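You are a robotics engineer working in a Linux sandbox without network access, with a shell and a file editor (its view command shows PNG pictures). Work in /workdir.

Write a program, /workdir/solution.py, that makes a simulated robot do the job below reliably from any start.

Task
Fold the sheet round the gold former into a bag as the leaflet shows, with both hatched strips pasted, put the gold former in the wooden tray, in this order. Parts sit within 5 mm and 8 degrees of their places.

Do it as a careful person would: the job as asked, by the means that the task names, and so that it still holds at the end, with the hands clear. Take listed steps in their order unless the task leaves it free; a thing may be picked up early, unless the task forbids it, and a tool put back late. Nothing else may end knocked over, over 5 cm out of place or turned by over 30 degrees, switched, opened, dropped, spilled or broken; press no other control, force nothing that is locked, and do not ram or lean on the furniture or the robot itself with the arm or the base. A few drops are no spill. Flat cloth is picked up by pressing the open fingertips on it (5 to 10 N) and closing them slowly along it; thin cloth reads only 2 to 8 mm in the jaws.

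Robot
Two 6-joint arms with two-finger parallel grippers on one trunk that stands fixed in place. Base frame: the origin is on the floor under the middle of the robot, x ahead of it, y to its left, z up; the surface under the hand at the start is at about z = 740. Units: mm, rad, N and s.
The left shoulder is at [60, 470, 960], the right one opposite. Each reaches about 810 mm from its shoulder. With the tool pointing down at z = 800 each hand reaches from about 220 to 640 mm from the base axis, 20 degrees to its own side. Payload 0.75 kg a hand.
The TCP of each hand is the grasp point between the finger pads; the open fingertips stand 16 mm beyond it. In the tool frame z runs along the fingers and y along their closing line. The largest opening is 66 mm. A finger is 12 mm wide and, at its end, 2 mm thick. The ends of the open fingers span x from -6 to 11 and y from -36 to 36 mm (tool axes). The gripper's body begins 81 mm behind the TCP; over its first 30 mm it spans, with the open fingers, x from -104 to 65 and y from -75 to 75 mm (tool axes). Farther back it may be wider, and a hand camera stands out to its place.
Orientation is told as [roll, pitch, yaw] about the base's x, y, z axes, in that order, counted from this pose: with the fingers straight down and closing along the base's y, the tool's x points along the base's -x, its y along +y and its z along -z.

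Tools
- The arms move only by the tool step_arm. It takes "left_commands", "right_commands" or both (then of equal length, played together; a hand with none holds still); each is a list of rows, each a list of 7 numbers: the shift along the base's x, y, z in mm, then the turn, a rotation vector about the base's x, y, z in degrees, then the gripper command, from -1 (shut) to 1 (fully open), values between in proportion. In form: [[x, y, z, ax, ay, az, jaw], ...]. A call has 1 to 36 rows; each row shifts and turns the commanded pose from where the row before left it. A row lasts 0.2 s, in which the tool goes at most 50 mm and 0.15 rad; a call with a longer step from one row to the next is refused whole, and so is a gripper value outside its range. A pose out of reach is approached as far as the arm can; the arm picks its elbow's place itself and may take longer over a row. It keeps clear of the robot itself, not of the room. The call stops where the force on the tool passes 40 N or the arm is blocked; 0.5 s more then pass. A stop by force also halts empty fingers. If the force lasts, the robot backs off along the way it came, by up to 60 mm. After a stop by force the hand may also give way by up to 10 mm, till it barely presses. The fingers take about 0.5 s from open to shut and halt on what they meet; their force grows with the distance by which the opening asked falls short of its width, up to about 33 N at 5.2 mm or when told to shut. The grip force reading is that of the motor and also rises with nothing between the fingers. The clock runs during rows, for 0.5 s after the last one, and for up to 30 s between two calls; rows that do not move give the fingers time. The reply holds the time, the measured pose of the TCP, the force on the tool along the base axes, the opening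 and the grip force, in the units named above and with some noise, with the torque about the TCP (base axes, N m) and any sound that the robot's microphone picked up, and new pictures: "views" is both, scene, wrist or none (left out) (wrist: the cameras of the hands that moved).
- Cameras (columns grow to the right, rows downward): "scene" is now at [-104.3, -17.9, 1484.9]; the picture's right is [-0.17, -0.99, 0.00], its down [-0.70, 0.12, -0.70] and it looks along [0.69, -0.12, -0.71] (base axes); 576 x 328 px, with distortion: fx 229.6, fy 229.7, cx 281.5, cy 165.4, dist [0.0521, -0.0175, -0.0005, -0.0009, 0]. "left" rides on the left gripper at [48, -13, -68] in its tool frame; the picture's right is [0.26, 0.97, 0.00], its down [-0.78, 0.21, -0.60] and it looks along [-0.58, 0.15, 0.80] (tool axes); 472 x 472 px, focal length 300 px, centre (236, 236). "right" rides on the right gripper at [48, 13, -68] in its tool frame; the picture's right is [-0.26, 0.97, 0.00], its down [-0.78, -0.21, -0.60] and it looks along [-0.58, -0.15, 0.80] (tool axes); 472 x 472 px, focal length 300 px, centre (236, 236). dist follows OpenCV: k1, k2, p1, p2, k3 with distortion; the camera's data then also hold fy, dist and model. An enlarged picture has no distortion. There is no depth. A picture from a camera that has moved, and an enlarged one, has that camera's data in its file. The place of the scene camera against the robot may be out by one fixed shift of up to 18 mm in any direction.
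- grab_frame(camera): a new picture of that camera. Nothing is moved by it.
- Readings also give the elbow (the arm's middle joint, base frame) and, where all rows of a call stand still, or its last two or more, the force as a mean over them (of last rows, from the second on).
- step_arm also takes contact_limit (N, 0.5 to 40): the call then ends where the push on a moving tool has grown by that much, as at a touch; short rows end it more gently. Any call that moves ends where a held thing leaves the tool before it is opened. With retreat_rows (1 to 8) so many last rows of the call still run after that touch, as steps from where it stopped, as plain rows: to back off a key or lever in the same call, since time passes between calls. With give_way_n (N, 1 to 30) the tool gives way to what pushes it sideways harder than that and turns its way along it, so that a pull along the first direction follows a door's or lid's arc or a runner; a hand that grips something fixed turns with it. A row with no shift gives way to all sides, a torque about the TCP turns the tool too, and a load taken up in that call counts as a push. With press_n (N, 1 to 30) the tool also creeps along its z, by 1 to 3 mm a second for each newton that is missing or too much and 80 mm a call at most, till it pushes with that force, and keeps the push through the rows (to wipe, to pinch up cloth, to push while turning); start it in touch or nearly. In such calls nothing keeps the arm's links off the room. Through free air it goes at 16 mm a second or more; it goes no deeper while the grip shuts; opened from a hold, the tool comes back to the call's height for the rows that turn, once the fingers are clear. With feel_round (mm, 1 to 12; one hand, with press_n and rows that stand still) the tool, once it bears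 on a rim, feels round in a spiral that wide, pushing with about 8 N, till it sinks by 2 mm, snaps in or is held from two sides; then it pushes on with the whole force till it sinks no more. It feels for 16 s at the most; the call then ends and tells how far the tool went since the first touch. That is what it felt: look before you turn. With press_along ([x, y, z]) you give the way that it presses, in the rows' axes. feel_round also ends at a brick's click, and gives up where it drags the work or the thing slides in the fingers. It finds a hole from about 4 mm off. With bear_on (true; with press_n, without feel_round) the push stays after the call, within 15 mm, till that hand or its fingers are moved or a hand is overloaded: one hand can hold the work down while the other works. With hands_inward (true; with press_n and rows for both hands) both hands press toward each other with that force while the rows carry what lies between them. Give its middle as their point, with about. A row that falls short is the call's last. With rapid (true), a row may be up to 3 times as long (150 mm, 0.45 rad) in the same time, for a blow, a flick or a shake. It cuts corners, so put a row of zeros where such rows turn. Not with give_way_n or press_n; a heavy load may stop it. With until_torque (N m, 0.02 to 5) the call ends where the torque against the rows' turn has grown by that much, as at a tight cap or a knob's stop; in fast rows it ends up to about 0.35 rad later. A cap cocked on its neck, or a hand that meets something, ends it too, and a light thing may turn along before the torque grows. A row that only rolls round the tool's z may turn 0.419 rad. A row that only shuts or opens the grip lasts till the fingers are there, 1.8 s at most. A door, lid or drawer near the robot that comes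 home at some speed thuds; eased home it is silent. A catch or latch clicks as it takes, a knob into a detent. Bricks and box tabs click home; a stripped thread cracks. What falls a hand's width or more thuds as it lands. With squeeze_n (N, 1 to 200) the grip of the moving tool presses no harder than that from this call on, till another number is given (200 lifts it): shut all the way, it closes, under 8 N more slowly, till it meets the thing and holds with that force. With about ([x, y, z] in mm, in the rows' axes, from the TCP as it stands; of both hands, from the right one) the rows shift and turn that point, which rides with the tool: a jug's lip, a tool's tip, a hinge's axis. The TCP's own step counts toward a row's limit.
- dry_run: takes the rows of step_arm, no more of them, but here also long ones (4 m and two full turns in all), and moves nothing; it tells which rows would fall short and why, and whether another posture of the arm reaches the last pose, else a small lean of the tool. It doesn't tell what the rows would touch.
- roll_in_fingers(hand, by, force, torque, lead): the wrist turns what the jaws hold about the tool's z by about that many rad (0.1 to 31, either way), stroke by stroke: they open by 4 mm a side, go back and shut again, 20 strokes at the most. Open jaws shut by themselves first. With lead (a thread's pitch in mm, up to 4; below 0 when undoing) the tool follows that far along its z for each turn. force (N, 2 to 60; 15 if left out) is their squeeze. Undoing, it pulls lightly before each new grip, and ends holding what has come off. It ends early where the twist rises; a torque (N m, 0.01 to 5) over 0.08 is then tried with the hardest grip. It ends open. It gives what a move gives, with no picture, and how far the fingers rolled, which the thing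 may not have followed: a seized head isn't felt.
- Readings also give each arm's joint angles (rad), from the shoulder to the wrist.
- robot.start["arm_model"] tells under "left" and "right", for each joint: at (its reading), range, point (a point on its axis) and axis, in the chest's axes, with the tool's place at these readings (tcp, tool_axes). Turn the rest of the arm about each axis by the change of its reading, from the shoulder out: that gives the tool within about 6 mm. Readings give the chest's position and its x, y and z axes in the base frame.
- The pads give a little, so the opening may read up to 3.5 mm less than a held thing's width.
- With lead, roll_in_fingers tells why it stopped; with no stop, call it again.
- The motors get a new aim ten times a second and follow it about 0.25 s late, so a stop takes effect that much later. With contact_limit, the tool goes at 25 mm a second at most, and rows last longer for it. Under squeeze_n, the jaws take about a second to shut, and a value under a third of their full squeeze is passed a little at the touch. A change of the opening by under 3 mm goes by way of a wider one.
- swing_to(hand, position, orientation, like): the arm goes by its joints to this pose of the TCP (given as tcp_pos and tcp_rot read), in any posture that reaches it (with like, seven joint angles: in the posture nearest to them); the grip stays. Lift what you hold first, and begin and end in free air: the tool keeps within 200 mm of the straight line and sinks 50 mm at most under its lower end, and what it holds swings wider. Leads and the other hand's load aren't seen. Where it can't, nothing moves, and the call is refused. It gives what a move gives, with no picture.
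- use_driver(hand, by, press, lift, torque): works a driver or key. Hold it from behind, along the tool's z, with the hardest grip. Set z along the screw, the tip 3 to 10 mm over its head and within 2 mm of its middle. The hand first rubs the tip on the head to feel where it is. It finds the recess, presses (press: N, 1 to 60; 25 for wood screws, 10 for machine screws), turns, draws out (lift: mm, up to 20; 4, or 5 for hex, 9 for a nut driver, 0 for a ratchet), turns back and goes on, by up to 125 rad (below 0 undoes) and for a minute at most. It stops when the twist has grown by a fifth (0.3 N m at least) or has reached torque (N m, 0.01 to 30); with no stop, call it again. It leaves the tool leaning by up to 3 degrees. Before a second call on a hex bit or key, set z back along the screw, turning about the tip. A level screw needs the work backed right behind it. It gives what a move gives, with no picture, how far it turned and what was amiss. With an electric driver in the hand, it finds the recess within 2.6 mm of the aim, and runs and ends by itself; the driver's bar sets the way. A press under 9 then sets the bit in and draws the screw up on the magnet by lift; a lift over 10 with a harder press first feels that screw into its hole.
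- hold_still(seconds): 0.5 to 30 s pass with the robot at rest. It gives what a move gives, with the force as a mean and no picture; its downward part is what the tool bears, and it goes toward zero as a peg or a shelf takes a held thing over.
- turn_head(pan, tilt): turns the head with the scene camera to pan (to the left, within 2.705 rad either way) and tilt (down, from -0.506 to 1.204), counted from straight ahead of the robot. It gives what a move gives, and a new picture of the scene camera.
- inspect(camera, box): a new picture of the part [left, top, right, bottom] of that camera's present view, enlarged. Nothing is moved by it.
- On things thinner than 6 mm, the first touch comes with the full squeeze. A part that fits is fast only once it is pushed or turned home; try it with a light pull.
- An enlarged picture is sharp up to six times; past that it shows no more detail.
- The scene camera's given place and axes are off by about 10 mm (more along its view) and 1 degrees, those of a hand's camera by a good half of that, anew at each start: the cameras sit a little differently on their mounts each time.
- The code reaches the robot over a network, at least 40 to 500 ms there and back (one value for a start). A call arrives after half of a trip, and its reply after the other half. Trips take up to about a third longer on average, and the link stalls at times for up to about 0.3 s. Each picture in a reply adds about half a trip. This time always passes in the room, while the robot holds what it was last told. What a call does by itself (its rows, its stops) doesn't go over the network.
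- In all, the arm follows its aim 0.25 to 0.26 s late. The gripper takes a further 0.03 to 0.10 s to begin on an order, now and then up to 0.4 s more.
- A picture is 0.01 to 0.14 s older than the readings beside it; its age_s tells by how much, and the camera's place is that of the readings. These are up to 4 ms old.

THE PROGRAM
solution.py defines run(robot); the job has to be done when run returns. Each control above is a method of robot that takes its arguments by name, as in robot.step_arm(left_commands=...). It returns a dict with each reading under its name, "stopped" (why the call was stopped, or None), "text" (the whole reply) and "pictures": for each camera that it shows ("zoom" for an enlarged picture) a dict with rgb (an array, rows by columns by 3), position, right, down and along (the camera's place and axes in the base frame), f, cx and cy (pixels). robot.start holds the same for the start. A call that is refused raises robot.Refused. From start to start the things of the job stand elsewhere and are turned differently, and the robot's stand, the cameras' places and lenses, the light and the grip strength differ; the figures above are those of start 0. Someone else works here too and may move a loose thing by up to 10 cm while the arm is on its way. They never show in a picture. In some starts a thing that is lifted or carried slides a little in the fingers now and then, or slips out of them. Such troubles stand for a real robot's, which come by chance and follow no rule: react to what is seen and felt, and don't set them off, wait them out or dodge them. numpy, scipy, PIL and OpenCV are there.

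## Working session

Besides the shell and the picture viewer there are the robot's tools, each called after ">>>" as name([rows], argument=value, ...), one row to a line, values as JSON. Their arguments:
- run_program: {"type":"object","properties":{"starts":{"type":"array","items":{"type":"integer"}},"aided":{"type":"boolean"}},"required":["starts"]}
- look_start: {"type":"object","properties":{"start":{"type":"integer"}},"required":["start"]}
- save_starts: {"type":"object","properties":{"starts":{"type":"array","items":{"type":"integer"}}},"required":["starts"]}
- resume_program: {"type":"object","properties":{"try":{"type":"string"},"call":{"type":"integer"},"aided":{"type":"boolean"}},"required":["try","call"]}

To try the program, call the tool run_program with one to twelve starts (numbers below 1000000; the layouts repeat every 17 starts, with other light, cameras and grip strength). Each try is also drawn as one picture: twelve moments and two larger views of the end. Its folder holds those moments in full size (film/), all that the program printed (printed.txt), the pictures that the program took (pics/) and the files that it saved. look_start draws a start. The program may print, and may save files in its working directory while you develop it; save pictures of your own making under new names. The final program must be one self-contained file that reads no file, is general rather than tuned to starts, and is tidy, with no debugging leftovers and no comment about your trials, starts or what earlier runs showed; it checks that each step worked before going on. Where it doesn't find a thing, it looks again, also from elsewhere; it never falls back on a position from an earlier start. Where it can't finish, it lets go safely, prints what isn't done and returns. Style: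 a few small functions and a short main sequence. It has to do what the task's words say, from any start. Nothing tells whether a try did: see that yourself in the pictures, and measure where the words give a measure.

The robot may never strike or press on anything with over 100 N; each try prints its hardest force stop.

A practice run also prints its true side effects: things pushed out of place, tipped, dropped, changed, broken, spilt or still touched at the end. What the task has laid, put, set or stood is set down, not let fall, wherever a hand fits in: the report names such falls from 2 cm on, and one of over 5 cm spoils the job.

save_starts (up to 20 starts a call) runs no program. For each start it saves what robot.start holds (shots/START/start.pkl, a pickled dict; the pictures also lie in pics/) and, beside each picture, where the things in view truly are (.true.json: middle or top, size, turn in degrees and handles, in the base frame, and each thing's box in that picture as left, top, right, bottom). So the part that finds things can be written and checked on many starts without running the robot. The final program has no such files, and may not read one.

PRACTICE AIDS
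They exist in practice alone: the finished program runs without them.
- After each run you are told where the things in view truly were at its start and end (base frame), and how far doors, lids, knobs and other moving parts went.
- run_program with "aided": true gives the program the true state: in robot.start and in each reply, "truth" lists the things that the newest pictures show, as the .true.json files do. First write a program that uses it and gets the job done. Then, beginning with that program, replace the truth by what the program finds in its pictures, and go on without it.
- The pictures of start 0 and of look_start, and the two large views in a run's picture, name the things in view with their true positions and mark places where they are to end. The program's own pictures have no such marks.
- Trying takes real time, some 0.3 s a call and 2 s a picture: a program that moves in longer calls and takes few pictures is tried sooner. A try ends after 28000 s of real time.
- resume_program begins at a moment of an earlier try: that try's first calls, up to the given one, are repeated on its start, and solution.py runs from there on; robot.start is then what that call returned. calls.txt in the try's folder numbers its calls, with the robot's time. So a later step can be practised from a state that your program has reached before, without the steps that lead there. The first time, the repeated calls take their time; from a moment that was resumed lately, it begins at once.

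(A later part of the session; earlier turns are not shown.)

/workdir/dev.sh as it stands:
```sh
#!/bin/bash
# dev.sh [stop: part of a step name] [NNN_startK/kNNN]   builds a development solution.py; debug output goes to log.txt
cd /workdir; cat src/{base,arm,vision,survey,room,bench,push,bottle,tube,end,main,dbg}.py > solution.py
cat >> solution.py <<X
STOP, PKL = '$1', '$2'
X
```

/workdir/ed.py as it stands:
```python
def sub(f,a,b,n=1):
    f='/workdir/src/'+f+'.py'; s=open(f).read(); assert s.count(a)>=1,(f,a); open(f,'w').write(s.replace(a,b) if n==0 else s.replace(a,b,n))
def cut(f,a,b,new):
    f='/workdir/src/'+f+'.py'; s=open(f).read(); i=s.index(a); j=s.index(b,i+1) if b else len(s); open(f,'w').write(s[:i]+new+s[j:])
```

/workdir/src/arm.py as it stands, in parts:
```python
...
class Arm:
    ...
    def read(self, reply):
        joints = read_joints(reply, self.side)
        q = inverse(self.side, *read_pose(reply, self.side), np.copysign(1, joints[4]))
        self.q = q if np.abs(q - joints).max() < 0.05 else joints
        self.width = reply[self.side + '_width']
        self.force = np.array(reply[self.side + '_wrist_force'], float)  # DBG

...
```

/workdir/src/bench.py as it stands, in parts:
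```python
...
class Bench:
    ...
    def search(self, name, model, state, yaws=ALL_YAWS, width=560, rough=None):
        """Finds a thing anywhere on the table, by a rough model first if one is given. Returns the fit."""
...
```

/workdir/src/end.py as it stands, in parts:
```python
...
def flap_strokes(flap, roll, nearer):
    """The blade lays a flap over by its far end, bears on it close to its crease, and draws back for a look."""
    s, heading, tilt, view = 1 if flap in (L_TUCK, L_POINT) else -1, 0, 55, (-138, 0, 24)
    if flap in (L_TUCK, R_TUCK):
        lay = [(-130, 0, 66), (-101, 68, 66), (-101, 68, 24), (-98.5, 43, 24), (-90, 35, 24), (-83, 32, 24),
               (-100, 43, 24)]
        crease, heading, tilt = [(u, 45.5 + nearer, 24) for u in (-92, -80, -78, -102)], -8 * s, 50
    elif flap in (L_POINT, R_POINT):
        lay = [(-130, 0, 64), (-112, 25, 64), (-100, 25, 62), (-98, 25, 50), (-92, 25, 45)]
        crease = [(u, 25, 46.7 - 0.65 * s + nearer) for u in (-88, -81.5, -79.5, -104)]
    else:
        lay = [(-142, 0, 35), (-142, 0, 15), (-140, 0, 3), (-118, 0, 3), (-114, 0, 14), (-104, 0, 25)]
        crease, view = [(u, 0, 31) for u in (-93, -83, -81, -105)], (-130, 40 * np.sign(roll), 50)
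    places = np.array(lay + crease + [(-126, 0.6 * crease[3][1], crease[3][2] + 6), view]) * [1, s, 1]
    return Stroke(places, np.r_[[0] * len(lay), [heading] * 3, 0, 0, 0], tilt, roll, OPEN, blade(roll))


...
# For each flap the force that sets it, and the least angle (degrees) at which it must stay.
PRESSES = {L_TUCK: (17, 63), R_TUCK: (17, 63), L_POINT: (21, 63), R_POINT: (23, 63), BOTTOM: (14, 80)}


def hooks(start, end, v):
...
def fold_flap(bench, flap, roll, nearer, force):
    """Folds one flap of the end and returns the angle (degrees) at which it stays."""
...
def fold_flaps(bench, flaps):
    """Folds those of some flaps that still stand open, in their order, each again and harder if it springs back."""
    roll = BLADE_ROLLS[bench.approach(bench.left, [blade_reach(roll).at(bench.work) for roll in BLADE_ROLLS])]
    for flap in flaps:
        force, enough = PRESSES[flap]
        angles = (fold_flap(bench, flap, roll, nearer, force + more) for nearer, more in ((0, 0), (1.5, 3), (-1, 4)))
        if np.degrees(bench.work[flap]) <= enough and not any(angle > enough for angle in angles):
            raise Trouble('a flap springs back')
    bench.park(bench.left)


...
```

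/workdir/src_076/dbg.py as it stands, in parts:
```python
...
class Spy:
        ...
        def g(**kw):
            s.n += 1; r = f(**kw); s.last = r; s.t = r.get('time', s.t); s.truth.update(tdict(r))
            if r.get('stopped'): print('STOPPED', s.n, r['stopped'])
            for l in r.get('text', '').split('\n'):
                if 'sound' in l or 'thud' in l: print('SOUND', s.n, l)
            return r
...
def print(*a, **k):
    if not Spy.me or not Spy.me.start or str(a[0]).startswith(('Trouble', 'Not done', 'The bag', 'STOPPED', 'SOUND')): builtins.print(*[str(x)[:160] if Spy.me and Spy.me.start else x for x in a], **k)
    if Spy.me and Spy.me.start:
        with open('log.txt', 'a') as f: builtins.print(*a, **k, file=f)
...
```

```bash
cd /workdir; cat fl.sh; for r in runs/083_start21{0,2,5}; do echo $r; grep -E 'stage (13.5|6.5|1) |back ' $r/log.txt | cut -c1-110; done; for r in runs/083_*; do echo $r $(grep -E '^seen' $r/log.txt | awk '{print $2}') '|' $(grep -E 'mouth' $r/log.txt | awk '{print $2}') '|' $(grep -c 'blue' $r/log.txt); done
```

```text
grep -h "tip \[.*end z\|end fit\|^seen" runs/$1/log.txt | sed 's/^ *//' | cut -c1-120 | sed 's/| former.*//' | paste - - - | sed 's/  */ /g'
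runs/083_start210
    stage 13.5 [-0.8  1.2 -0.4] [-0.4 -0.9 -1. ] [0. 0. 0.]
    stage 6.5 [-0.1  0.1 -0.3] [-0.4 -0.9 -1. ] [0. 0. 0.]
    stage 1 [-0.7 -1.1 -1. ] [-0.4 -0.9 -1. ] [0. 0. 0.]
   back {'name': 'paste bottle', 'centre': [330.0, 480.0, 821.0], 'size': [38.0, 38.0, 126.0], 'yaw': -90.0, '
== closing the back seam t=347 91 90 90 90 0 0 0 0 20 | sheet [6.8 1.3 0. ] -1 t0 | former [6.3 0.9 0. ] -1 t0
    stage 13.5 [-1.  -0.2 -0.5] [-0.1 -0.2  0.2] [0. 0. 0.]
    stage 6.5 [2.  0.3 5.7] [-0.1 -0.2  0.2] [0. 0. 0.]
    stage 13.5 [ 0.4 -0.5  0.1] [-0.3 -0.8 -0.3] [-1.5  0.   0. ]
    stage 6.5 [ 0.3 -0.2 -0.6] [-0.3 -0.8 -0.3] [-1.5  0.   0. ]
    stage 1 [ 0.2 -1.1 -0.6] [-0.3 -0.8 -0.3] [-1.5  0.   0. ]
   back {'name': 'paste bottle', 'centre': [329.0, 480.0, 821.0], 'size': [38.0, 38.0, 126.0], 'yaw': -90.0, '
runs/083_start212
    stage 13.5 [ 0.6 -0.4 -0.2] [ 1.9  0.2 -0.1] [0. 0. 0.]
    stage 6.5 [ 0.1  0.3 -0.8] [ 1.9  0.2 -0.1] [0. 0. 0.]
    stage 1 [ 0.8 -0.5 -0.3] [ 1.9  0.2 -0.1] [0. 0. 0.]
   back {'name': 'paste bottle', 'centre': [382.0, 431.0, 821.0], 'size': [38.0, 38.0, 126.0], 'yaw': -89.0, '
== closing the back seam t=331 91 90 90 90 0 0 0 0 20 | sheet [-2.5  3.6  0. ] -1 t0 | former [-1.8  3.   0. ]
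    stage 13.5 [2.6 0.4 4.2] [-0.9 -0.  -0.3] [0. 0. 0.]
    stage 13.5 [-0.5 -0.1 -0.4] [-0.  -0.7  0.2] [-1.  0.  0.]
    stage 6.5 [-0.5 -0.3  0.3] [-0.  -0.7  0.2] [-1.  0.  0.]
    stage 1 [ 0.5 -0.2  0.6] [-0.  -0.7  0.2] [-1.  0.  0.]
   back {'name': 'paste bottle', 'centre': [380.0, 432.0, 821.0], 'size': [38.0, 38.0, 126.0], 'yaw': -88.0, '
runs/083_start215
    stage 13.5 [-1.3  1.1  0.1] [-0.8 -0.6  0.2] [0. 0. 0.]
    stage 6.5 [-1.2  0.4  0.6] [-0.8 -0.6  0.2] [0. 0. 0.]
    stage 1 [-1.3  0.7  0.5] [-0.8 -0.6  0.2] [0. 0. 0.]
   back {'name': 'paste bottle', 'centre': [379.0, 430.0, 821.0], 'size': [38.0, 38.0, 126.0], 'yaw': -90.0, '
== closing the back seam t=350 92 89 90 91 0 0 0 0 20 | sheet [-4.8 -5.3  0. ] -1 t0 | former [-4. -6.  0.] -1
    stage 13.5 [0.  0.  0.3] [ 2.3 -1.8  0.8] [0. 0. 0.]
    stage 6.5 [ 2.3 -0.9  4.8] [ 2.3 -1.8  0.8] [0. 0. 0.]
    stage 13.5 [-0.6 -0.1 -0.3] [ 1.6 -1.2  0.4] [-1.   0.5  0. ]
    stage 6.5 [-0.1  0.7  0.3] [ 1.6 -1.2  0.4] [-1.   0.5  0. ]
    stage 1 [-0.2  0.7  0.7] [ 1.6 -1.2  0.4] [-1.   0.5  0. ]
   back {'name': 'paste bottle', 'centre': [379.0, 431.0, 821.0], 'size': [38.0, 38.0, 126.0], 'yaw': -90.0, '
runs/083_start210 78 84 78 72 90 | 88 82 -77 | 2
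runs/083_start211 78 78 78 72 90 | 85 83 -77 | 2
runs/083_start212 84 78 78 72 90 | 82 83 -77 | 2
runs/083_start213 84 72 78 72 90 | 81 84 -77 | 2
runs/083_start214 72 84 72 72 90 | 82 83 -77 | 2
runs/083_start215 78 84 24 24 72 24 24 78 90 | 85 83 -77 | 2
```

```bash
cd /workdir; grep -E 'tip \[.*end z|^seen|== hold_tube' runs/083_start215/log.txt | sed 's/  */ /g' | cut -c1-150; echo; grep -E 'tip \[.*end z|^seen|== hold_tube' runs/083_start214/log.txt | sed 's/  */ /g' | cut -c1-150; ls runs/083_start215/*flap*jpg
```

```text
== hold_tube t=480 92 89 90 91 0 0 0 0 20 | sheet [ 6.5 -2.9 1. ] -0 t0 | former [ 6.9 -3.4 0. ] -0 t0 (174)
 tip [-79. 45.4 23.5] end z [1.9 0.5] F [-14.3 -1.7 -0.5] [18.5 -2. 0.6] 0 17
seen 78 t=510 91 90 90 91 80 0 0 0 20 | sheet [ 8.2 -1.8 1. ] -0 t0 | former [ 6.8 -3. 0. ] -0 t0 (186)
 tip [-80. -45.6 24.7] end z [2. 0.5] F [-15.8 0.2 1.2] [18.3 -0.7 0.3] 0 17
seen 84 t=529 91 89 90 91 77 84 0 0 20 | sheet [ 7.8 -3.8 1. ] -0 t0 | former [ 7. -3.7 0. ] -0 t0 (194)
 tip [-80.4 28.2 49.6] end z [3. 0.4] F [-19.1 6.8 1.2] [26. -3.4 -0.8] 0 21
seen 24 t=546 91 90 90 91 65 65 25 0 20 | sheet [ 8. -2. 1.] -0 t0 | former [ 6.6 -3.1 0. ] -0 t0 (203)
 tip [-80. 26.6 50.1] end z [2.4 0.4] F [-19.7 5.4 1.6] [29.8 -4.2 0.2] 1.5 24
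seen 24 t=565 91 90 90 90 65 64 26 0 20 | sheet [ 8.7 -2.3 1. ] -0 t0 | former [ 7. -2.6 0. ] -0 t0 (213)
 tip [-79.7 27.2 46.7] end z [2.4 0. ] F [-20.3 2. 0.4] [34.3 -3.9 -0.2] -1 25
seen 72 t=582 91 90 90 91 84 67 78 0 20 | sheet [ 8.3 -1.8 1. ] -1 t0 | former [ 6.9 -3.2 0. ] -1 t0 (222)
 tip [-80. -23.5 51.6] end z [2.6 0.3] F [-19.7 2.3 3.1] [32.4 -1.4 -1.3] 0 23
seen 24 t=598 91 89 90 91 79 64 68 22 20 | sheet [ 9. -2.6 0. ] -0 t0 | former [ 7.3 -2.9 0. ] -0 t0 (230)
 tip [-49.4 -30.6 55.9] end z [21. 9.5] F [-1.1 3.6 0.7] [ 4.7 -0.9 -4.5] 1.5 26
seen 24 t=614 91 90 90 91 79 66 69 22 20 | sheet [ 8.1 -2.2 0. ] -0 t0 | former [ 6.7 -3.4 0. ] -0 t0 (238)
 tip [-79.7 -26. 49.5] end z [ 1.2 -0. ] F [-22.4 1.7 2.6] [35. -1.2 0.3] -1 27
seen 78 t=631 91 90 90 91 79 85 69 80 20 | sheet [ 7.9 -3.4 1. ] -0 t0 | former [ 7.1 -3.4 0. ] -0 t0 (247)
 tip [-82.5 0.5 32.4] end z [ 1. -0.1] F [-14.2 4.4 1.2] [16. -0.8 2. ] 0 14
seen 90 t=759 91 89 90 91 89 89 89 88 88 | sheet [ 8.3 -3. 0. ] -0 t0 | former [ 7.8 -3.9 0. ] -0 t0 (313)

== hold_tube t=451 92 89 90 91 0 0 0 0 20 | sheet [-0.3 2.6 2. ] 0 t0 | former [-0.7 2.3 1. ] 0 t0 (168)
 tip [-79.5 45.8 23.4] end z [1.2 0.3] F [-16.1 -7.8 4.6] [15.5 -6. 0.6] 0 17
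seen 72 t=480 91 89 90 91 79 0 0 0 20 | sheet [1.1 3.1 0. ] 0 t0 | former [-0.4 2.7 0. ] 0 t0 (180)
 tip [-79.1 -46.7 23.3] end z [0.6 0.2] F [-17.5 -10.3 5.1] [15.5 -2.3 2.6] 0 17
seen 84 t=501 92 89 90 91 74 83 0 0 20 | sheet [0.7 3.1 0. ] 0 t0 | former [0.2 2.8 0. ] 0 t0 (190)
 tip [-80.4 25.2 45.1] end z [0.2 0.2] F [-18.8 -7.1 5.1] [23.5 -7.7 1.6] 0 21
seen 72 t=515 92 89 90 91 84 76 78 0 20 | sheet [0.8 3.1 1. ] 0 t0 | former [0.3 2.8 0. ] 0 t0 (198)
 tip [-80.1 -25.6 47.4] end z [0.6 0.3] F [-18.3 -9.1 5.5] [21.5 -6. -0.5] 0 23
seen 72 t=530 92 89 90 91 82 83 73 77 20 | sheet [1.2 2.9 1. ] 0 t0 | former [-0.2 2.5 0. ] 0 t0 (206)
 tip [-81.6 -0.9 31.5] end z [-0. -0.] F [-14.1 -8.1 5.2] [16.1 -6. 1.5] 0 14
seen 90 t=646 92 89 90 91 89 89 90 90 90 | sheet [0.2 3.4 0. ] 0 t0 | former [-0.2 3.1 0. ] 0 t0 (269)
runs/083_start215/v185_flap8.jpg
runs/083_start215/v193_flap12.jpg
runs/083_start215/v202_flap9.jpg
runs/083_start215/v212_flap9.jpg
runs/083_start215/v221_flap9.jpg
runs/083_start215/v229_flap13.jpg
runs/083_start215/v237_flap13.jpg
runs/083_start215/v246_flap13.jpg
runs/083_start215/v312_flap14.jpg
```

```bash
cd /workdir; cat > t.py <<'E'
import glob,re,numpy as np
rows=[]
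for f in sorted(glob.glob('runs/0[6-9]*/log.txt')):
    if f<'runs/061': continue
    L=open(f).read().split('\n'); tip=None; seq=[]
    for l in L:
        m=re.search(r'tip \[(.*?)\] end z \[(.*?)\] F \[(.*?)\] \[(.*?)\] (\S+) (\S+)',l)
        if m: tip=[np.array(g.split(),float) for g in m.groups()]
        m=re.search(r'scan (\d+)',l)
        if m: k=int(m[1])
        if l.startswith('seen') and tip:
            w=l.split()
            if len(w)>11 and w[3].isdigit():
                tr=w[3+{8:4,12:5,9:6,13:7,14:8}[k]]
                seq.append(f"{ {8:'LT',12:'RT',9:'LP',13:'RP',14:'B'}[k]}{tip[4][0]:+.0f} {abs(tip[0][1]) if k in(8,12) else tip[0][2]:.1f}"+(f"/{tip[1][0]:.1f}" if k in (9,13) else '')+f"={tr}")
            tip=None
    if seq: print(f[5:-8],' '.join(s.replace('+0 ',' ') for s in seq if s[0]!='B'))
E
python t.py
```

```text
061_start21 LT 47.3=80 RT 45.7=83 LP 46.7/1.6=79 RP 49.1/1.1=76
061_start28 LT 45.4=74 RT 45.0=79 LP 48.1/1.4=77 RP 50.1/1.3=77
061_start33 LT 45.6=80 RT 46.8=82 LP 47.4/-0.3=78 RP 48.4/-1.1=79
062_start18 LT 46.9=80 RT 45.1=74 LP 46.5/0.7=78 RP 47.7/0.5=77
062_start20 LT 49.2=80 RT 44.9=77 LP 45.8/-0.2=80 RP 47.3/-1.2=79
062_start22 LT 44.0=80 RT 47.0=83 LP 46.3/-0.1=79 RP 46.5/-0.6=78
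062_start23 LT 48.7=77 RT 48.3=79 LP 55.8/4.0=2 LP+2 57.8/8.3=4 LP-1 50.5/-0.8=77 RP 50.1/-1.4=78 LT 49.5=84 RT 48.0=84 LP 57.5/4.9=75 RP 54.2/-0.5=77
062_start24 LT 46.4=44 LT+2 48.7=78 RT 46.0=78 LP 45.2/-0.3=78 RP 45.8/-1.2=79
062_start34 LT 47.0=78 RT 44.5=81 LP 48.1/-0.6=78 RP 49.4/-0.1=75
065_start25 LT 46.5=76 RT 45.2=75 LP 49.0/1.2=69 RP 50.4/2.4=77
065_start26 LT 48.2=81 RT 48.4=84 LP 48.1/-1.3=79 RP 48.9/-1.5=79
065_start27 LT 47.6=82 RT 45.5=84 LP 46.2/-0.1=80 RP 46.8/-0.8=79
065_start29 LT 45.9=79 RT 46.6=83 LP 47.0/-1.4=79 RP 46.7/-1.7=78
065_start31 LT 45.7=78 RT 44.1=76 LP 46.9/0.8=78 RP 48.5/0.7=76
065_start32 LT 47.1=81 RT 46.2=85 LP 47.2/-1.7=79 RP 48.4/-1.0=77
076_start106 LT 46.3=80 RT 46.5=83 LP 47.4/2.2=80 RP 48.0/2.1=78
076_start109 LT 46.2=80 RT 45.9=82 LP 46.3/-0.0=80 RP 47.2/-0.4=78
076_start111 LT 46.4=75 RT 44.2=84 LP 46.2/-1.9=79 RP 47.6/-1.1=79
076_start113 LT 45.7=75 RT 48.3=76 LP 50.3/3.0=24 LP+2 50.7/2.6=24 LP-1 46.3/3.3=78 RP 50.1/3.6=76
078_start205 LT 48.7=81 RT 47.7=84 RT+2 49.5=83 LP 46.5/-0.3=80 RP 48.7/-1.1=80
078_start208 LT 46.8=75 RT 46.6=81 LP 48.6/1.8=79 RP 49.3/1.9=78
083_start210 LT 46.9=80 RT 45.9=83 LP 45.2/-1.2=78 RP 47.1/-1.6=78
083_start211 LT 47.5=78 RT 46.8=75 LP 47.4/-0.1=77 RP 47.3/0.1=75
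083_start212 LT 44.3=74 RT 46.2=82 LP 45.9/-0.4=77 RP 47.9/-0.4=77
083_start213 LT 47.9=76 RT 44.9=80 LP 48.3/-1.0=79 RP 50.3/-1.4=78
083_start214 LT 45.8=79 RT 46.7=83 LP 45.1/0.2=78 RP 47.4/0.6=77
083_start215 LT 45.4=80 RT 45.6=84 LP 49.6/3.0=25 LP+2 50.1/2.4=26 LP-1 46.7/2.4=78 RP 51.6/2.6=22 RP+2 55.9/21.0=22 RP-1 49.5/1.2=80
```

```bash
cd /workdir; python - <<'E'
from ed import *
sub('end','46.7 - 0.65 * s + nearer','46.2 - 0.65 * s - nearer')
sub('end','''        angles = (fold_flap(bench, flap, roll, nearer, force + more) for nearer, more in ((0, 0), (1.5, 3), (-1, 4)))
''','''        angles = (fold_flap(bench, flap, roll, nearer, force + more) for nearer, more in ATTEMPTS)
''')
sub('end','''BOTTOM: (14, 80)}
''','''BOTTOM: (14, 80)}
ATTEMPTS = ((0, 0), (2, 2), (3.5, 3), (-1.5, 4))  # shift across the crease, and added force
''')
sub('end','nearer','shift',0)
E
./dev.sh
```

```text
(no output)
```

>>> run_program(starts=[216,217,218,219,220,209], aided=true)

```text
start 216: the program ran to its end; ended at 742 s after 364 calls; force stops 0; side effects: none; picture: runs/084_start216/film.png
truly, at the start (base frame, mm): white scored sheet middle [371.0, 152.0, 740.0], turned 145.0 degrees; gold former middle [352.0, 125.0, 765.0], turned 145.0 degrees; tray top [521.0, -205.0, 745.0], turned -91.0 degrees; white scored sheet right back flap middle [264.0, 226.0, 760.0], turned to 6.4 degrees (shut 90.0, open 0.0); white scored sheet right side flap middle [309.0, 194.0, 746.0], turned to 11.4 degrees (shut 90.0, open 0.0); paste bottle middle [430.0, 380.0, 821.0], turned -90.0 degrees; white scored sheet right point flap middle [322.0, 304.0, 759.0], turned to -0.0 degrees (shut 90.0, open 0.0); white scored sheet right tuck flap middle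 [362.0, 271.0, 746.0], turned to -0.0 degrees (shut 90.0, open 0.0); wooden tray middle [521.0, -205.0, 750.0], turned -91.0 degrees; white scored sheet left side flap middle [431.0, 108.0, 745.0], turned to 11.4 degrees (shut 90.0, open 0.0); white scored sheet bottom flap middle [430.0, 236.0, 748.0], turned to 19.9 degrees (shut 90.0, open 0.0); white scored sheet left back flap middle [475.0, 78.0, 760.0], turned to 6.4 degrees (shut 90.0, open 0.0); white scored sheet left tuck flap middle [485.0, 185.0, 745.0], turned to -0.0 degrees (shut 90.0, open 0.0); white scored sheet left point flap middle [529.0, 158.0, 759.0], turned to -0.0 degrees (shut 90.0, open 0.0)
truly, at the end (base frame, mm): white scored sheet middle [353.0, 212.0, 740.0], turned -179.0 degrees; gold former middle [525.0, -207.0, 769.0], turned 88.0 degrees; paste bottle middle [430.0, 380.0, 821.0], turned -90.0 degrees; white scored sheet left point flap middle [372.0, 293.0, 774.0], turned to 90.0 degrees (shut 90.0, open 0.0); white scored sheet right point flap middle [330.0, 292.0, 776.0], turned to 90.1 degrees (shut 90.0, open 0.0); white scored sheet left tuck flap middle [387.0, 292.0, 765.0], turned to 89.2 degrees (shut 90.0, open 0.0); white scored sheet bottom flap middle [351.0, 294.0, 763.0], turned to 90.5 degrees (shut 90.0, open 0.0); white scored sheet right tuck flap middle [315.0, 290.0, 766.0], turned to 89.3 degrees (shut 90.0, open 0.0); white scored sheet left back flap middle [371.0, 212.0, 790.0], turned to 89.2 degrees (shut 90.0, open 0.0); white scored sheet right back flap middle [333.0, 211.0, 791.0], turned to 90.8 degrees (shut 90.0, open 0.0); white scored sheet left side flap middle [402.0, 212.0, 766.0], turned to 91.6 degrees (shut 90.0, open 0.0); white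 scored sheet right side flap middle [303.0, 210.0, 766.0], turned to 90.1 degrees (shut 90.0, open 0.0)
truly, parts that move: white scored sheet right back flap turns from 90 (shut) to 0 (open) degrees: 6.4 at the start, 6.2 to 90.9 on the way, 90.8 at the end; white scored sheet right side flap turns from 90 (shut) to 0 (open) degrees: 11.4 at the start, 10.6 to 90.2 on the way, 90.1 at the end; white scored sheet right point flap turns from 90 (shut) to 0 (open) degrees: -0 at the start, -0 to 90.6 on the way, 90.1 at the end; white scored sheet right tuck flap turns from 90 (shut) to 0 (open) degrees: -0 at the start, -0 to 89.8 on the way, 89.3 at the end; white scored sheet left side flap turns from 90 (shut) to 0 (open) degrees: 11.4 at the start, 11.4 to 91.7 on the way, 91.6 at the end; white scored sheet bottom flap turns from 90 (shut) to 0 (open) degrees: 19.9 at the start, 16.4 to 90.5 on the way, 90.5 at the end; white scored sheet left back flap turns from 90 (shut) to 0 (open) degrees: 6.4 at the start, 6.4 to 89.3 on the way, 89.2 at the end; white scored sheet left tuck flap turns from 90 (shut) to 0 (open) degrees: -0 at the start, -0 to 89.9 on the way, 89.2 at the end
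The bag is done

start 217: the program ran to its end; ended at 867 s after 392 calls; force stops 0; side effects: none; picture: runs/084_start217/film.png
truly, at the start (base frame, mm): white scored sheet middle [439.0, 254.0, 740.0], turned 119.0 degrees; gold former middle [409.0, 238.0, 765.0], turned 119.0 degrees; tray top [399.0, -35.0, 745.0], turned -98.0 degrees; paste bottle middle [380.0, 530.0, 821.0], turned -90.0 degrees; wooden tray middle [399.0, -35.0, 750.0], turned -98.0 degrees; white scored sheet right back flap middle [375.0, 367.0, 760.0], turned to 6.4 degrees (shut 90.0, open 0.0); white scored sheet right point flap middle [461.0, 412.0, 759.0], turned to -0.0 degrees (shut 90.0, open 0.0); white scored sheet right tuck flap middle [483.0, 365.0, 746.0], turned to -0.0 degrees (shut 90.0, open 0.0); white scored sheet right side flap middle [401.0, 320.0, 746.0], turned to 11.4 degrees (shut 90.0, open 0.0); white scored sheet bottom flap middle [528.0, 304.0, 748.0], turned to 19.9 degrees (shut 90.0, open 0.0); white scored sheet left back flap middle [499.0, 142.0, 760.0], turned to 6.4 degrees (shut 90.0, open 0.0); white scored sheet left tuck flap middle [555.0, 234.0, 745.0], turned to -0.0 degrees (shut 90.0, open 0.0); white scored sheet left side flap middle [473.0, 188.0, 745.0], turned to 11.4 degrees (shut 90.0, open 0.0); white scored sheet left point flap middle [583.0, 190.0, 759.0], turned to -0.0 degrees (shut 90.0, open 0.0); leaflet middle [728.0, 348.0, 873.0], turned -88.0 degrees; finished printed bag middle [760.0, -80.0, 820.0], turned -98.0 degrees
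truly, at the end (base frame, mm): white scored sheet middle [313.0, 411.0, 740.0], turned -171.0 degrees; gold former middle [401.0, -36.0, 769.0], turned 83.0 degrees; paste bottle middle [381.0, 531.0, 821.0], turned -90.0 degrees; white scored sheet left back flap middle [331.0, 413.0, 790.0], turned to 89.9 degrees (shut 90.0, open 0.0); white scored sheet right back flap middle [294.0, 407.0, 792.0], turned to 89.5 degrees (shut 90.0, open 0.0); white scored sheet left point flap middle [321.0, 493.0, 774.0], turned to 89.0 degrees (shut 90.0, open 0.0); white scored sheet left side flap middle [362.0, 417.0, 766.0], turned to 90.9 degrees (shut 90.0, open 0.0); white scored sheet left tuck flap middle [336.0, 494.0, 765.0], turned to 88.8 degrees (shut 90.0, open 0.0); white scored sheet right point flap middle [279.0, 487.0, 776.0], turned to 88.9 degrees (shut 90.0, open 0.0); white scored sheet bottom flap middle [300.0, 491.0, 763.0], turned to 89.2 degrees (shut 90.0, open 0.0); white scored sheet right tuck flap middle [264.0, 483.0, 766.0], turned to 88.7 degrees (shut 90.0, open 0.0); white scored sheet right side flap middle [264.0, 401.0, 766.0], turned to 90.7 degrees (shut 90.0, open 0.0); leaflet middle [728.0, 348.0, 873.0], turned -88.0 degrees
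truly, parts that move: white scored sheet right back flap turns from 90 (shut) to 0 (open) degrees: 6.4 at the start, 6.2 to 89.6 on the way, 89.5 at the end; white scored sheet right point flap turns from 90 (shut) to 0 (open) degrees: -0 at the start, -0 to 90.6 on the way, 88.9 at the end; white scored sheet right tuck flap turns from 90 (shut) to 0 (open) degrees: -0 at the start, -0 to 89.9 on the way, 88.7 at the end; white scored sheet right side flap turns from 90 (shut) to 0 (open) degrees: 11.4 at the start, 10.5 to 91 on the way, 90.7 at the end; white scored sheet bottom flap turns from 90 (shut) to 0 (open) degrees: 19.9 at the start, 16 to 89.2 on the way, 89.2 at the end; white scored sheet left back flap turns from 90 (shut) to 0 (open) degrees: 6.4 at the start, 6.4 to 89.9 on the way, 89.9 at the end; white scored sheet left tuck flap turns from 90 (shut) to 0 (open) degrees: -0 at the start, -0 to 89.9 on the way, 88.8 at the end; white scored sheet left side flap turns from 90 (shut) to 0 (open) degrees: 11.4 at the start, 11 to 91.1 on the way, 90.9 at the end
The bag is done

start 218: the program ran to its end; ended at 878 s after 350 calls; force stops 0; side effects: none; picture: runs/084_start218/film.png
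truly, at the start (base frame, mm): white scored sheet middle [437.0, 225.0, 740.0], turned 77.0 degrees; gold former middle [404.0, 233.0, 765.0], turned 77.0 degrees; tray top [435.0, -137.0, 745.0], turned -74.0 degrees; paste bottle middle [380.0, 480.0, 821.0], turned -90.0 degrees; wooden tray middle [435.0, -137.0, 750.0], turned -74.0 degrees; white scored sheet right back flap middle [464.0, 352.0, 760.0], turned to 6.4 degrees (shut 90.0, open 0.0); white scored sheet right side flap middle [452.0, 299.0, 746.0], turned to 11.4 degrees (shut 90.0, open 0.0); white scored sheet left back flap middle [409.0, 101.0, 760.0], turned to 6.4 degrees (shut 90.0, open 0.0); white scored sheet left point flap middle [504.0, 82.0, 759.0], turned to -0.0 degrees (shut 90.0, open 0.0); white scored sheet left side flap middle [420.0, 153.0, 745.0], turned to 11.4 degrees (shut 90.0, open 0.0); white scored sheet right point flap middle [558.0, 329.0, 759.0], turned to -0.0 degrees (shut 90.0, open 0.0); white scored sheet right tuck flap middle [544.0, 279.0, 746.0], turned to -0.0 degrees (shut 90.0, open 0.0); white scored sheet bottom flap middle [537.0, 203.0, 748.0], turned to 19.9 degrees (shut 90.0, open 0.0); white scored sheet left tuck flap middle [511.0, 133.0, 745.0], turned to -0.0 degrees (shut 90.0, open 0.0); leaflet middle [702.0, 257.0, 873.0], turned -77.0 degrees
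truly, at the end (base frame, mm): white scored sheet middle [336.0, 296.0, 740.0], turned -176.0 degrees; gold former middle [439.0, -138.0, 769.0], turned 106.0 degrees; paste bottle middle [380.0, 481.0, 821.0], turned -90.0 degrees; white scored sheet left point flap middle [351.0, 377.0, 774.0], turned to 90.0 degrees (shut 90.0, open 0.0); white scored sheet right point flap middle [309.0, 374.0, 776.0], turned to 90.0 degrees (shut 90.0, open 0.0); white scored sheet left tuck flap middle [366.0, 377.0, 765.0], turned to 89.2 degrees (shut 90.0, open 0.0); white scored sheet bottom flap middle [330.0, 377.0, 763.0], turned to 90.5 degrees (shut 90.0, open 0.0); white scored sheet left back flap middle [355.0, 296.0, 790.0], turned to 89.6 degrees (shut 90.0, open 0.0); white scored sheet right tuck flap middle [294.0, 372.0, 766.0], turned to 89.2 degrees (shut 90.0, open 0.0); white scored sheet right back flap middle [317.0, 294.0, 792.0], turned to 89.6 degrees (shut 90.0, open 0.0); white scored sheet left side flap middle [385.0, 298.0, 766.0], turned to 91.2 degrees (shut 90.0, open 0.0); white scored sheet right side flap middle [286.0, 291.0, 766.0], turned to 90.5 degrees (shut 90.0, open 0.0)
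truly, parts that move: white scored sheet right back flap turns from 90 (shut) to 0 (open) degrees: 6.4 at the start, 5.3 to 89.7 on the way, 89.6 at the end; white scored sheet right side flap turns from 90 (shut) to 0 (open) degrees: 11.4 at the start, 9.2 to 91 on the way, 90.5 at the end; white scored sheet left back flap turns from 90 (shut) to 0 (open) degrees: 6.4 at the start, 6.4 to 90.1 on the way, 89.6 at the end; white scored sheet left point flap turns from 90 (shut) to 0 (open) degrees: -0 at the start, -0 to 90.6 on the way, 90 at the end; white scored sheet left side flap turns from 90 (shut) to 0 (open) degrees: 11.4 at the start, 11.4 to 91.3 on the way, 91.2 at the end; white scored sheet right point flap turns from 90 (shut) to 0 (open) degrees: -0 at the start, -0 to 90.6 on the way, 90 at the end; white scored sheet right tuck flap turns from 90 (shut) to 0 (open) degrees: -0 at the start, -0 to 89.9 on the way, 89.2 at the end; white scored sheet bottom flap turns from 90 (shut) to 0 (open) degrees: 19.9 at the start, 16.5 to 90.5 on the way, 90.5 at the end
Trouble while putting the former in the tray: a thing is not where it was expected
The bag is done

start 219: the program ran to its end; ended at 749 s after 356 calls; force stops 0; side effects: none; picture: runs/084_start219/film.png
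truly, at the start (base frame, mm): white scored sheet middle [380.0, 83.0, 740.0], turned -27.0 degrees; gold former middle [395.0, 113.0, 765.0], turned -27.0 degrees; tray top [490.0, -237.0, 745.0], turned -79.0 degrees; white scored sheet left back flap middle [267.0, 143.0, 760.0], turned to 6.4 degrees (shut 90.0, open 0.0); white scored sheet left side flap middle [314.0, 119.0, 745.0], turned to 11.4 degrees (shut 90.0, open 0.0); wooden tray middle [490.0, -237.0, 750.0], turned -79.0 degrees; white scored sheet right point flap middle [449.0, -60.0, 759.0], turned to -0.0 degrees (shut 90.0, open 0.0); paste bottle middle [430.0, 380.0, 821.0], turned -90.0 degrees; white scored sheet left point flap middle [224.0, 56.0, 759.0], turned to -0.0 degrees (shut 90.0, open 0.0); white scored sheet right tuck flap middle [405.0, -33.0, 746.0], turned to -0.0 degrees (shut 90.0, open 0.0); white scored sheet left tuck flap middle [272.0, 36.0, 745.0], turned to -0.0 degrees (shut 90.0, open 0.0); white scored sheet bottom flap middle [333.0, -8.0, 748.0], turned to 19.9 degrees (shut 90.0, open 0.0); white scored sheet right side flap middle [447.0, 50.0, 746.0], turned to 11.4 degrees (shut 90.0, open 0.0); white scored sheet right back flap middle [495.0, 25.0, 760.0], turned to 6.4 degrees (shut 90.0, open 0.0)
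truly, at the end (base frame, mm): white scored sheet middle [321.0, 211.0, 740.0], turned -151.0 degrees; gold former middle [491.0, -235.0, 769.0], turned 101.0 degrees; paste bottle middle [429.0, 382.0, 821.0], turned -89.0 degrees; white scored sheet left point flap middle [301.0, 291.0, 774.0], turned to 90.2 degrees (shut 90.0, open 0.0); white scored sheet left tuck flap middle [314.0, 297.0, 765.0], turned to 89.4 degrees (shut 90.0, open 0.0); white scored sheet left back flap middle [339.0, 220.0, 790.0], turned to 90.6 degrees (shut 90.0, open 0.0); white scored sheet bottom flap middle [281.0, 282.0, 763.0], turned to 90.5 degrees (shut 90.0, open 0.0); white scored sheet right point flap middle [264.0, 271.0, 776.0], turned to 90.2 degrees (shut 90.0, open 0.0); white scored sheet left side flap middle [365.0, 234.0, 766.0], turned to 90.1 degrees (shut 90.0, open 0.0); white scored sheet right back flap middle [306.0, 201.0, 791.0], turned to 89.4 degrees (shut 90.0, open 0.0); white scored sheet right tuck flap middle [251.0, 262.0, 766.0], turned to 89.4 degrees (shut 90.0, open 0.0); wooden tray middle [490.0, -237.0, 750.0], turned -79.0 degrees
truly, parts that move: white scored sheet left back flap turns from 90 (shut) to 0 (open) degrees: 6.4 at the start, 6.4 to 90.7 on the way, 90.6 at the end; white scored sheet left side flap turns from 90 (shut) to 0 (open) degrees: 11.4 at the start, 11.4 to 90.2 on the way, 90.1 at the end; white scored sheet right point flap turns from 90 (shut) to 0 (open) degrees: -0 at the start, -0 to 90.6 on the way, 90.2 at the end; white scored sheet left point flap turns from 90 (shut) to 0 (open) degrees: -0 at the start, -0 to 90.6 on the way, 90.2 at the end; white scored sheet right tuck flap turns from 90 (shut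) to 0 (open) degrees: -0 at the start, -0 to 89.8 on the way, 89.4 at the end; white scored sheet left tuck flap turns from 90 (shut) to 0 (open) degrees: -0 at the start, -0 to 89.9 on the way, 89.4 at the end; white scored sheet bottom flap turns from 90 (shut) to 0 (open) degrees: 19.9 at the start, 16.5 to 90.5 on the way, 90.5 at the end; white scored sheet right side flap turns from 90 (shut) to 0 (open) degrees: 11.4 at the start, 9.5 to 91.6 on the way, 91.5 at the end
The bag is done

start 220: the program ran to its end; ended at 818 s after 364 calls; force stops 0; side effects: none; picture: runs/084_start220/film.png
truly, at the start (base frame, mm): white scored sheet middle [377.0, 256.0, 740.0], turned -1.0 degrees; gold former middle [377.0, 290.0, 765.0], turned -1.0 degrees; tray top [358.0, -157.0, 745.0], turned -63.0 degrees; paste bottle middle [380.0, 480.0, 821.0], turned -90.0 degrees; white scored sheet left side flap middle [303.0, 258.0, 745.0], turned to 11.4 degrees (shut 90.0, open 0.0); white scored sheet left back flap middle [249.0, 259.0, 760.0], turned to 6.4 degrees (shut 90.0, open 0.0); white scored sheet right side flap middle [452.0, 257.0, 746.0], turned to 11.4 degrees (shut 90.0, open 0.0); white scored sheet right back flap middle [506.0, 256.0, 760.0], turned to 6.4 degrees (shut 90.0, open 0.0); white scored sheet bottom flap middle [376.0, 154.0, 748.0], turned to 19.9 degrees (shut 90.0, open 0.0); white scored sheet left tuck flap middle [302.0, 165.0, 745.0], turned to -0.0 degrees (shut 90.0, open 0.0); white scored sheet left point flap middle [250.0, 162.0, 759.0], turned to -0.0 degrees (shut 90.0, open 0.0); white scored sheet right tuck flap middle [451.0, 163.0, 746.0], turned to -0.0 degrees (shut 90.0,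 open 0.0); wooden tray middle [358.0, -157.0, 750.0], turned -63.0 degrees; white scored sheet right point flap middle [504.0, 159.0, 759.0], turned to -0.0 degrees (shut 90.0, open 0.0); leaflet middle [675.0, 254.0, 873.0], turned -85.0 degrees
truly, at the end (base frame, mm): white scored sheet middle [280.0, 268.0, 740.0], turned -118.0 degrees; gold former middle [359.0, -162.0, 769.0], turned 115.0 degrees; paste bottle middle [381.0, 481.0, 821.0], turned -89.0 degrees; white scored sheet left back flap middle [289.0, 284.0, 790.0], turned to 89.3 degrees (shut 90.0, open 0.0); white scored sheet left side flap middle [304.0, 311.0, 766.0], turned to 91.5 degrees (shut 90.0, open 0.0); white scored sheet left tuck flap middle [227.0, 337.0, 765.0], turned to 88.7 degrees (shut 90.0, open 0.0); white scored sheet left point flap middle [218.0, 324.0, 774.0], turned to 88.8 degrees (shut 90.0, open 0.0); white scored sheet right back flap middle [271.0, 250.0, 791.0], turned to 90.7 degrees (shut 90.0, open 0.0); white scored sheet bottom flap middle [207.0, 306.0, 763.0], turned to 88.8 degrees (shut 90.0, open 0.0); white scored sheet right point flap middle [199.0, 286.0, 776.0], turned to 88.7 degrees (shut 90.0, open 0.0); white scored sheet right tuck flap middle [193.0, 273.0, 766.0], turned to 88.7 degrees (shut 90.0, open 0.0); white scored sheet right side flap middle [258.0, 223.0, 766.0], turned to 90.2 degrees (shut 90.0, open 0.0); leaflet middle [675.0, 254.0, 873.0], turned -85.0 degrees
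truly, parts that move: white scored sheet left side flap turns from 90 (shut) to 0 (open) degrees: 11.4 at the start, 11.4 to 91.7 on the way, 91.5 at the end; white scored sheet left back flap turns from 90 (shut) to 0 (open) degrees: 6.4 at the start, 6.4 to 89.3 on the way, 89.3 at the end; white scored sheet right side flap turns from 90 (shut) to 0 (open) degrees: 11.4 at the start, 8.9 to 90.2 on the way, 90.2 at the end; white scored sheet right back flap turns from 90 (shut) to 0 (open) degrees: 6.4 at the start, 5.1 to 90.9 on the way, 90.7 at the end; white scored sheet bottom flap turns from 90 (shut) to 0 (open) degrees: 19.9 at the start, 16.5 to 88.9 on the way, 88.8 at the end; white scored sheet left tuck flap turns from 90 (shut) to 0 (open) degrees: -0 at the start, -0 to 89.9 on the way, 88.7 at the end; white scored sheet left point flap turns from 90 (shut) to 0 (open) degrees: -0 at the start, -0 to 90.6 on the way, 88.8 at the end; white scored sheet right tuck flap turns from 90 (shut) to 0 (open) degrees: -0 at the start, -0 to 89.8 on the way, 88.7 at the end
The bag is done

start 209: the program ran to its end; ended at 773 s after 363 calls; force stops 0; side effects: none; picture: runs/084_start209/film.png
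truly, at the start (base frame, mm): white scored sheet middle [410.0, 79.0, 740.0], turned -20.0 degrees; gold former middle [422.0, 111.0, 765.0], turned -20.0 degrees; tray top [384.0, -198.0, 745.0], turned -72.0 degrees; wooden tray middle [384.0, -198.0, 750.0], turned -72.0 degrees; white scored sheet right point flap middle [497.0, -55.0, 759.0], turned to -0.0 degrees (shut 90.0, open 0.0); white scored sheet bottom flap middle [375.0, -17.0, 748.0], turned to 19.9 degrees (shut 90.0, open 0.0); white scored sheet right tuck flap middle [449.0, -33.0, 746.0], turned to -0.0 degrees (shut 90.0, open 0.0); white scored sheet left back flap middle [290.0, 124.0, 760.0], turned to 6.4 degrees (shut 90.0, open 0.0); white scored sheet left side flap middle [341.0, 106.0, 745.0], turned to 11.4 degrees (shut 90.0, open 0.0); white scored sheet left tuck flap middle [309.0, 18.0, 745.0], turned to -0.0 degrees (shut 90.0, open 0.0); paste bottle middle [380.0, 430.0, 821.0], turned -90.0 degrees; white scored sheet left point flap middle [259.0, 32.0, 759.0], turned to -0.0 degrees (shut 90.0, open 0.0); white scored sheet right back flap middle [532.0, 36.0, 760.0], turned to 6.4 degrees (shut 90.0, open 0.0); white scored sheet right side flap middle [481.0, 55.0, 746.0], turned to 11.4 degrees (shut 90.0, open 0.0); leaflet middle [733.0, 130.0, 873.0], turned -88.0 degrees; finished printed bag middle [760.0, -180.0, 820.0], turned -98.0 degrees
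truly, at the end (base frame, mm): white scored sheet middle [330.0, 252.0, 740.0], turned -158.0 degrees; gold former middle [384.0, -196.0, 769.0], turned 108.0 degrees; paste bottle middle [380.0, 432.0, 821.0], turned -89.0 degrees; white scored sheet left point flap middle [320.0, 334.0, 774.0], turned to 90.0 degrees (shut 90.0, open 0.0); white scored sheet left tuck flap middle [335.0, 339.0, 765.0], turned to 89.2 degrees (shut 90.0, open 0.0); white scored sheet right point flap middle [281.0, 319.0, 776.0], turned to 89.6 degrees (shut 90.0, open 0.0); white scored sheet bottom flap middle [300.0, 328.0, 763.0], turned to 90.5 degrees (shut 90.0, open 0.0); white scored sheet left back flap middle [348.0, 258.0, 790.0], turned to 89.2 degrees (shut 90.0, open 0.0); white scored sheet right tuck flap middle [268.0, 312.0, 766.0], turned to 89.0 degrees (shut 90.0, open 0.0); white scored sheet right back flap middle [313.0, 244.0, 791.0], turned to 90.8 degrees (shut 90.0, open 0.0); white scored sheet left side flap middle [377.0, 269.0, 766.0], turned to 91.5 degrees (shut 90.0, open 0.0); white scored sheet right side flap middle [285.0, 233.0, 766.0], turned to 90.1 degrees (shut 90.0, open 0.0)
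truly, parts that move: white scored sheet right point flap turns from 90 (shut) to 0 (open) degrees: -0 at the start, -0 to 90.5 on the way, 89.6 at the end; white scored sheet bottom flap turns from 90 (shut) to 0 (open) degrees: 19.9 at the start, 11.4 to 90.5 on the way, 90.5 at the end; white scored sheet right tuck flap turns from 90 (shut) to 0 (open) degrees: -0 at the start, -0 to 89.8 on the way, 89 at the end; white scored sheet left back flap turns from 90 (shut) to 0 (open) degrees: 6.4 at the start, 6.4 to 89.2 on the way, 89.2 at the end; white scored sheet left side flap turns from 90 (shut) to 0 (open) degrees: 11.4 at the start, 11.4 to 91.7 on the way, 91.5 at the end; white scored sheet left tuck flap turns from 90 (shut) to 0 (open) degrees: -0 at the start, -0 to 89.8 on the way, 89.2 at the end; white scored sheet left point flap turns from 90 (shut) to 0 (open) degrees: -0 at the start, -0 to 90.6 on the way, 90 at the end; white scored sheet right back flap turns from 90 (shut) to 0 (open) degrees: 6.4 at the start, 5.3 to 90.9 on the way, 90.8 at the end
The bag is done
```

```bash
cd /workdir; grep -A12 '== find_tray' runs/084_start218/log.txt | head -5 | cut -c1-170; grep -E 'TROUBLE' runs/084_start218/log.txt | cut -c1-170;  python t.py | tail -6; sed -n '/== pasting and closing/,/== taking/p' runs/084_start220/log.txt | sed 's/  */ /g' | cut -c1-170
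```

```text
== find_tray t=782 91 90 90 90 89 89 90 90 90 | sheet [-177.6   -6.5    0. ] -1 t0 | former [ 1.8 -4.1 -1. ] -0 t0   (303)
   search former 0.93 [355.1 117.4 -85. ] fit 0.99 103 [356.3 119.5 -84.2]
   confirm 0.03 3 [ 0.  -0.3 -0. ]
Trouble while putting the former in the tray: a thing is not where it was expected
Traceback (most recent call last):
TROUBLE t=795 91 90 90 90 89 89 90 90 90 | sheet [-177.6   -6.5    0. ] -1 t0 | former [-0.7 93.4 -1. ] 1 t0   (309)
084_start209 LT 46.8=79 RT 47.0=76 LP 47.4/-0.2=79 RP 49.4/-1.5=78
084_start216 LT 47.8=80 RT 45.5=83 LP 44.0/-1.2=78 RP 45.4/-0.6=78
084_start217 LT 46.2=79 RT 47.0=82 LP 46.8/-0.4=78 RP 47.8/-1.2=76
084_start218 LT 43.7=81 RT 45.5=84 LP 45.4/-1.9=80 RP 46.9/-1.0=78
084_start219 LT 47.0=81 RT 46.7=82 LP 47.4/-2.8=79 RP 49.2/-2.1=78
084_start220 LT 47.8=80 RT 46.1=82 LP 46.1/-1.0=80 RP 48.4/-1.3=76
== pasting and closing the bottom t=665 92 89 90 91 89 89 89 89 89 | sheet [-1.1 1.1 0. ] 1 t0 | former [-1.6 0.9 0. ] 1 t0 (274)
 mouth 84
 82 [ 82. -23.7 50.1] [-0.1 -0.5] [21.1 1.9 -3.1] [-12.1 13.9 4.1]
 76 [ 80. -23.2 50.1] [ 0.5 -0.6] [23.5 1.2 -2.1] [-11.9 7.2 0.9]
 70 [ 77. -22.9 50.1] [ 0.9 -0.2] [27. 2.9 -3.5] [-13.3 1. -0.7]
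 64 [ 54.8 -22.3 50.2] [-0.1 -0.6] [25.6 2.4 -0.2] [-12.6 6.9 2.7]
off t=690 92 89 90 91 89 89 89 89 89 | sheet [-27.7 5.5 1. ] -1 t0 | former [-2.7 3.8 0. ] -1 t0 tip [ 54.2 -19.9 66.4] F [-5.2 -1.5 -2.1] [ 5.2 -11.4 1.6] (288)
 56 [55.5 2.4 50.2] [-0.9 -0.5] [19.8 3.6 -1.3] [-10.3 10.6 1.1]
 50 [54. 2.4 50. ] [-0.1 -0.1] [22.3 2.3 -2.9] [-9.6 3.5 -0.6]
 44 [49.6 2.5 50.2] [ 0.4 -0.2] [23.4 0.8 -2.5] [-14. 8.9 2. ]
 38 [42.8 2.5 49.8] [ 0.4 -0.2] [24.4 0.6 -1.5] [-13.7 6.7 0.9]
 32 [36.8 2.8 50.1] [ 0.4 -0.2] [22.7 1. -1.3] [-12.1 2.2 1.2]
 26 [31.3 2.7 50.2] [ 0.4 -0.2] [22.1 -0.4 -1.3] [-10.4 2.7 1.9]
 20 [24.5 3.1 50. ] [ 0.4 -0.2] [22.2 -0.6 -2.3] [-12.1 3.4 1.2]
 14 [18.7 2.9 50.1] [ 0.4 -0.2] [23.2 1. -1.1] [-13.1 8. 0. ]
 8 [12.4 3. 50.2] [ 0.4 -0.2] [22.2 -0.7 -2.1] [-12.9 7.7 0.7]
 2 [ 6.3 2.8 50.2] [ 0.5 -0.2] [21.8 0.5 -2.5] [-12. 6.6 1.1]
 -4 [ 0.5 3.2 50. ] [ 0.5 -0.2] [21. -0.7 -0.9] [-11.4 4.2 1.7]
 -10 [-5.7 3.1 50.1] [ 0.5 -0.2] [21.1 0. -1.4] [-11.3 2.4 0.8]
 -16 [-11.1 3.2 50.2] [ 0.5 -0.2] [21.5 -0.3 -0.2] [-11.8 2.5 1.4]
 -22 [-17.4 3.4 50.3] [ 0.3 -0.2] [21.1 0. -0.3] [-10.4 0.1 0.7]
 -28 [-24.4 3.4 50.2] [ 0.2 -0.2] [21.5 -0.4 0.4] [-10.2 -0.5 1.4]
 -34 [-29.5 3.3 50.3] [ 0.1 -0.3] [21.5 0.4 1.7] [-12.1 4.8 0.7]
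 -40 [-35.2 2.8 50.3] [-0.1 -0.5] [22.6 0.7 1.4] [-13.7 7.1 0. ]
 -46 [-40.2 3.4 50.1] [ 0.2 -0.5] [21.5 0.5 1.4] [-14. 6.3 0.3]
 -52 [-45.9 3.4 50.1] [ 0.2 -0.5] [23.3 0.1 2.6] [-11.6 -0.6 0.3]
 -58 [-51.6 3.4 50.3] [ 0.3 -0.4] [23.6 1.1 3.3] [-12.5 -0.4 0.9]
 -64 [-57. 3.4 50.2] [ 0.8 -0.3] [23.1 -0.1 3.6] [-12.3 -0.6 0.9]
 -70 [-61.8 3.5 50.2] [ 0.5 -0.2] [25. 0.3 2.6] [-11.1 -3.2 0.5]
 -76 [-68.4 3.8 50.2] [ 0.5 -0.2] [25.8 0.4 3.3] [-12.9 -4.5 0.9]
 -82 [-72.1 3.7 50.3] [ 0.4 -0.3] [25.4 -0. 3.8] [-12.5 -3.8 1.5]
 -88 [-123.4 -9.3 40. ] [-2.4 -1.4] [2.4 0.7 4.2] [-5.6 2.3 3.9]
off t=740 92 89 90 91 89 89 89 89 89 | sheet [-184.3 -83.4 0. ] 46 t0 | former [-2.6 3.5 -1. ] -0 t0 tip [-108.4 0.9 57.4] F [ 0.4 -0. -2.6] [ 1.8 -2.4 0.7] (320)
 mouth -77
== taking the bag off the former t=748 92 89 90 91 89 89 89 89 89 | sheet [-184.3 -83.4 0. ] 46 t0 | former [-2.9 2.5 -1. ] -0 t0 (323)
```

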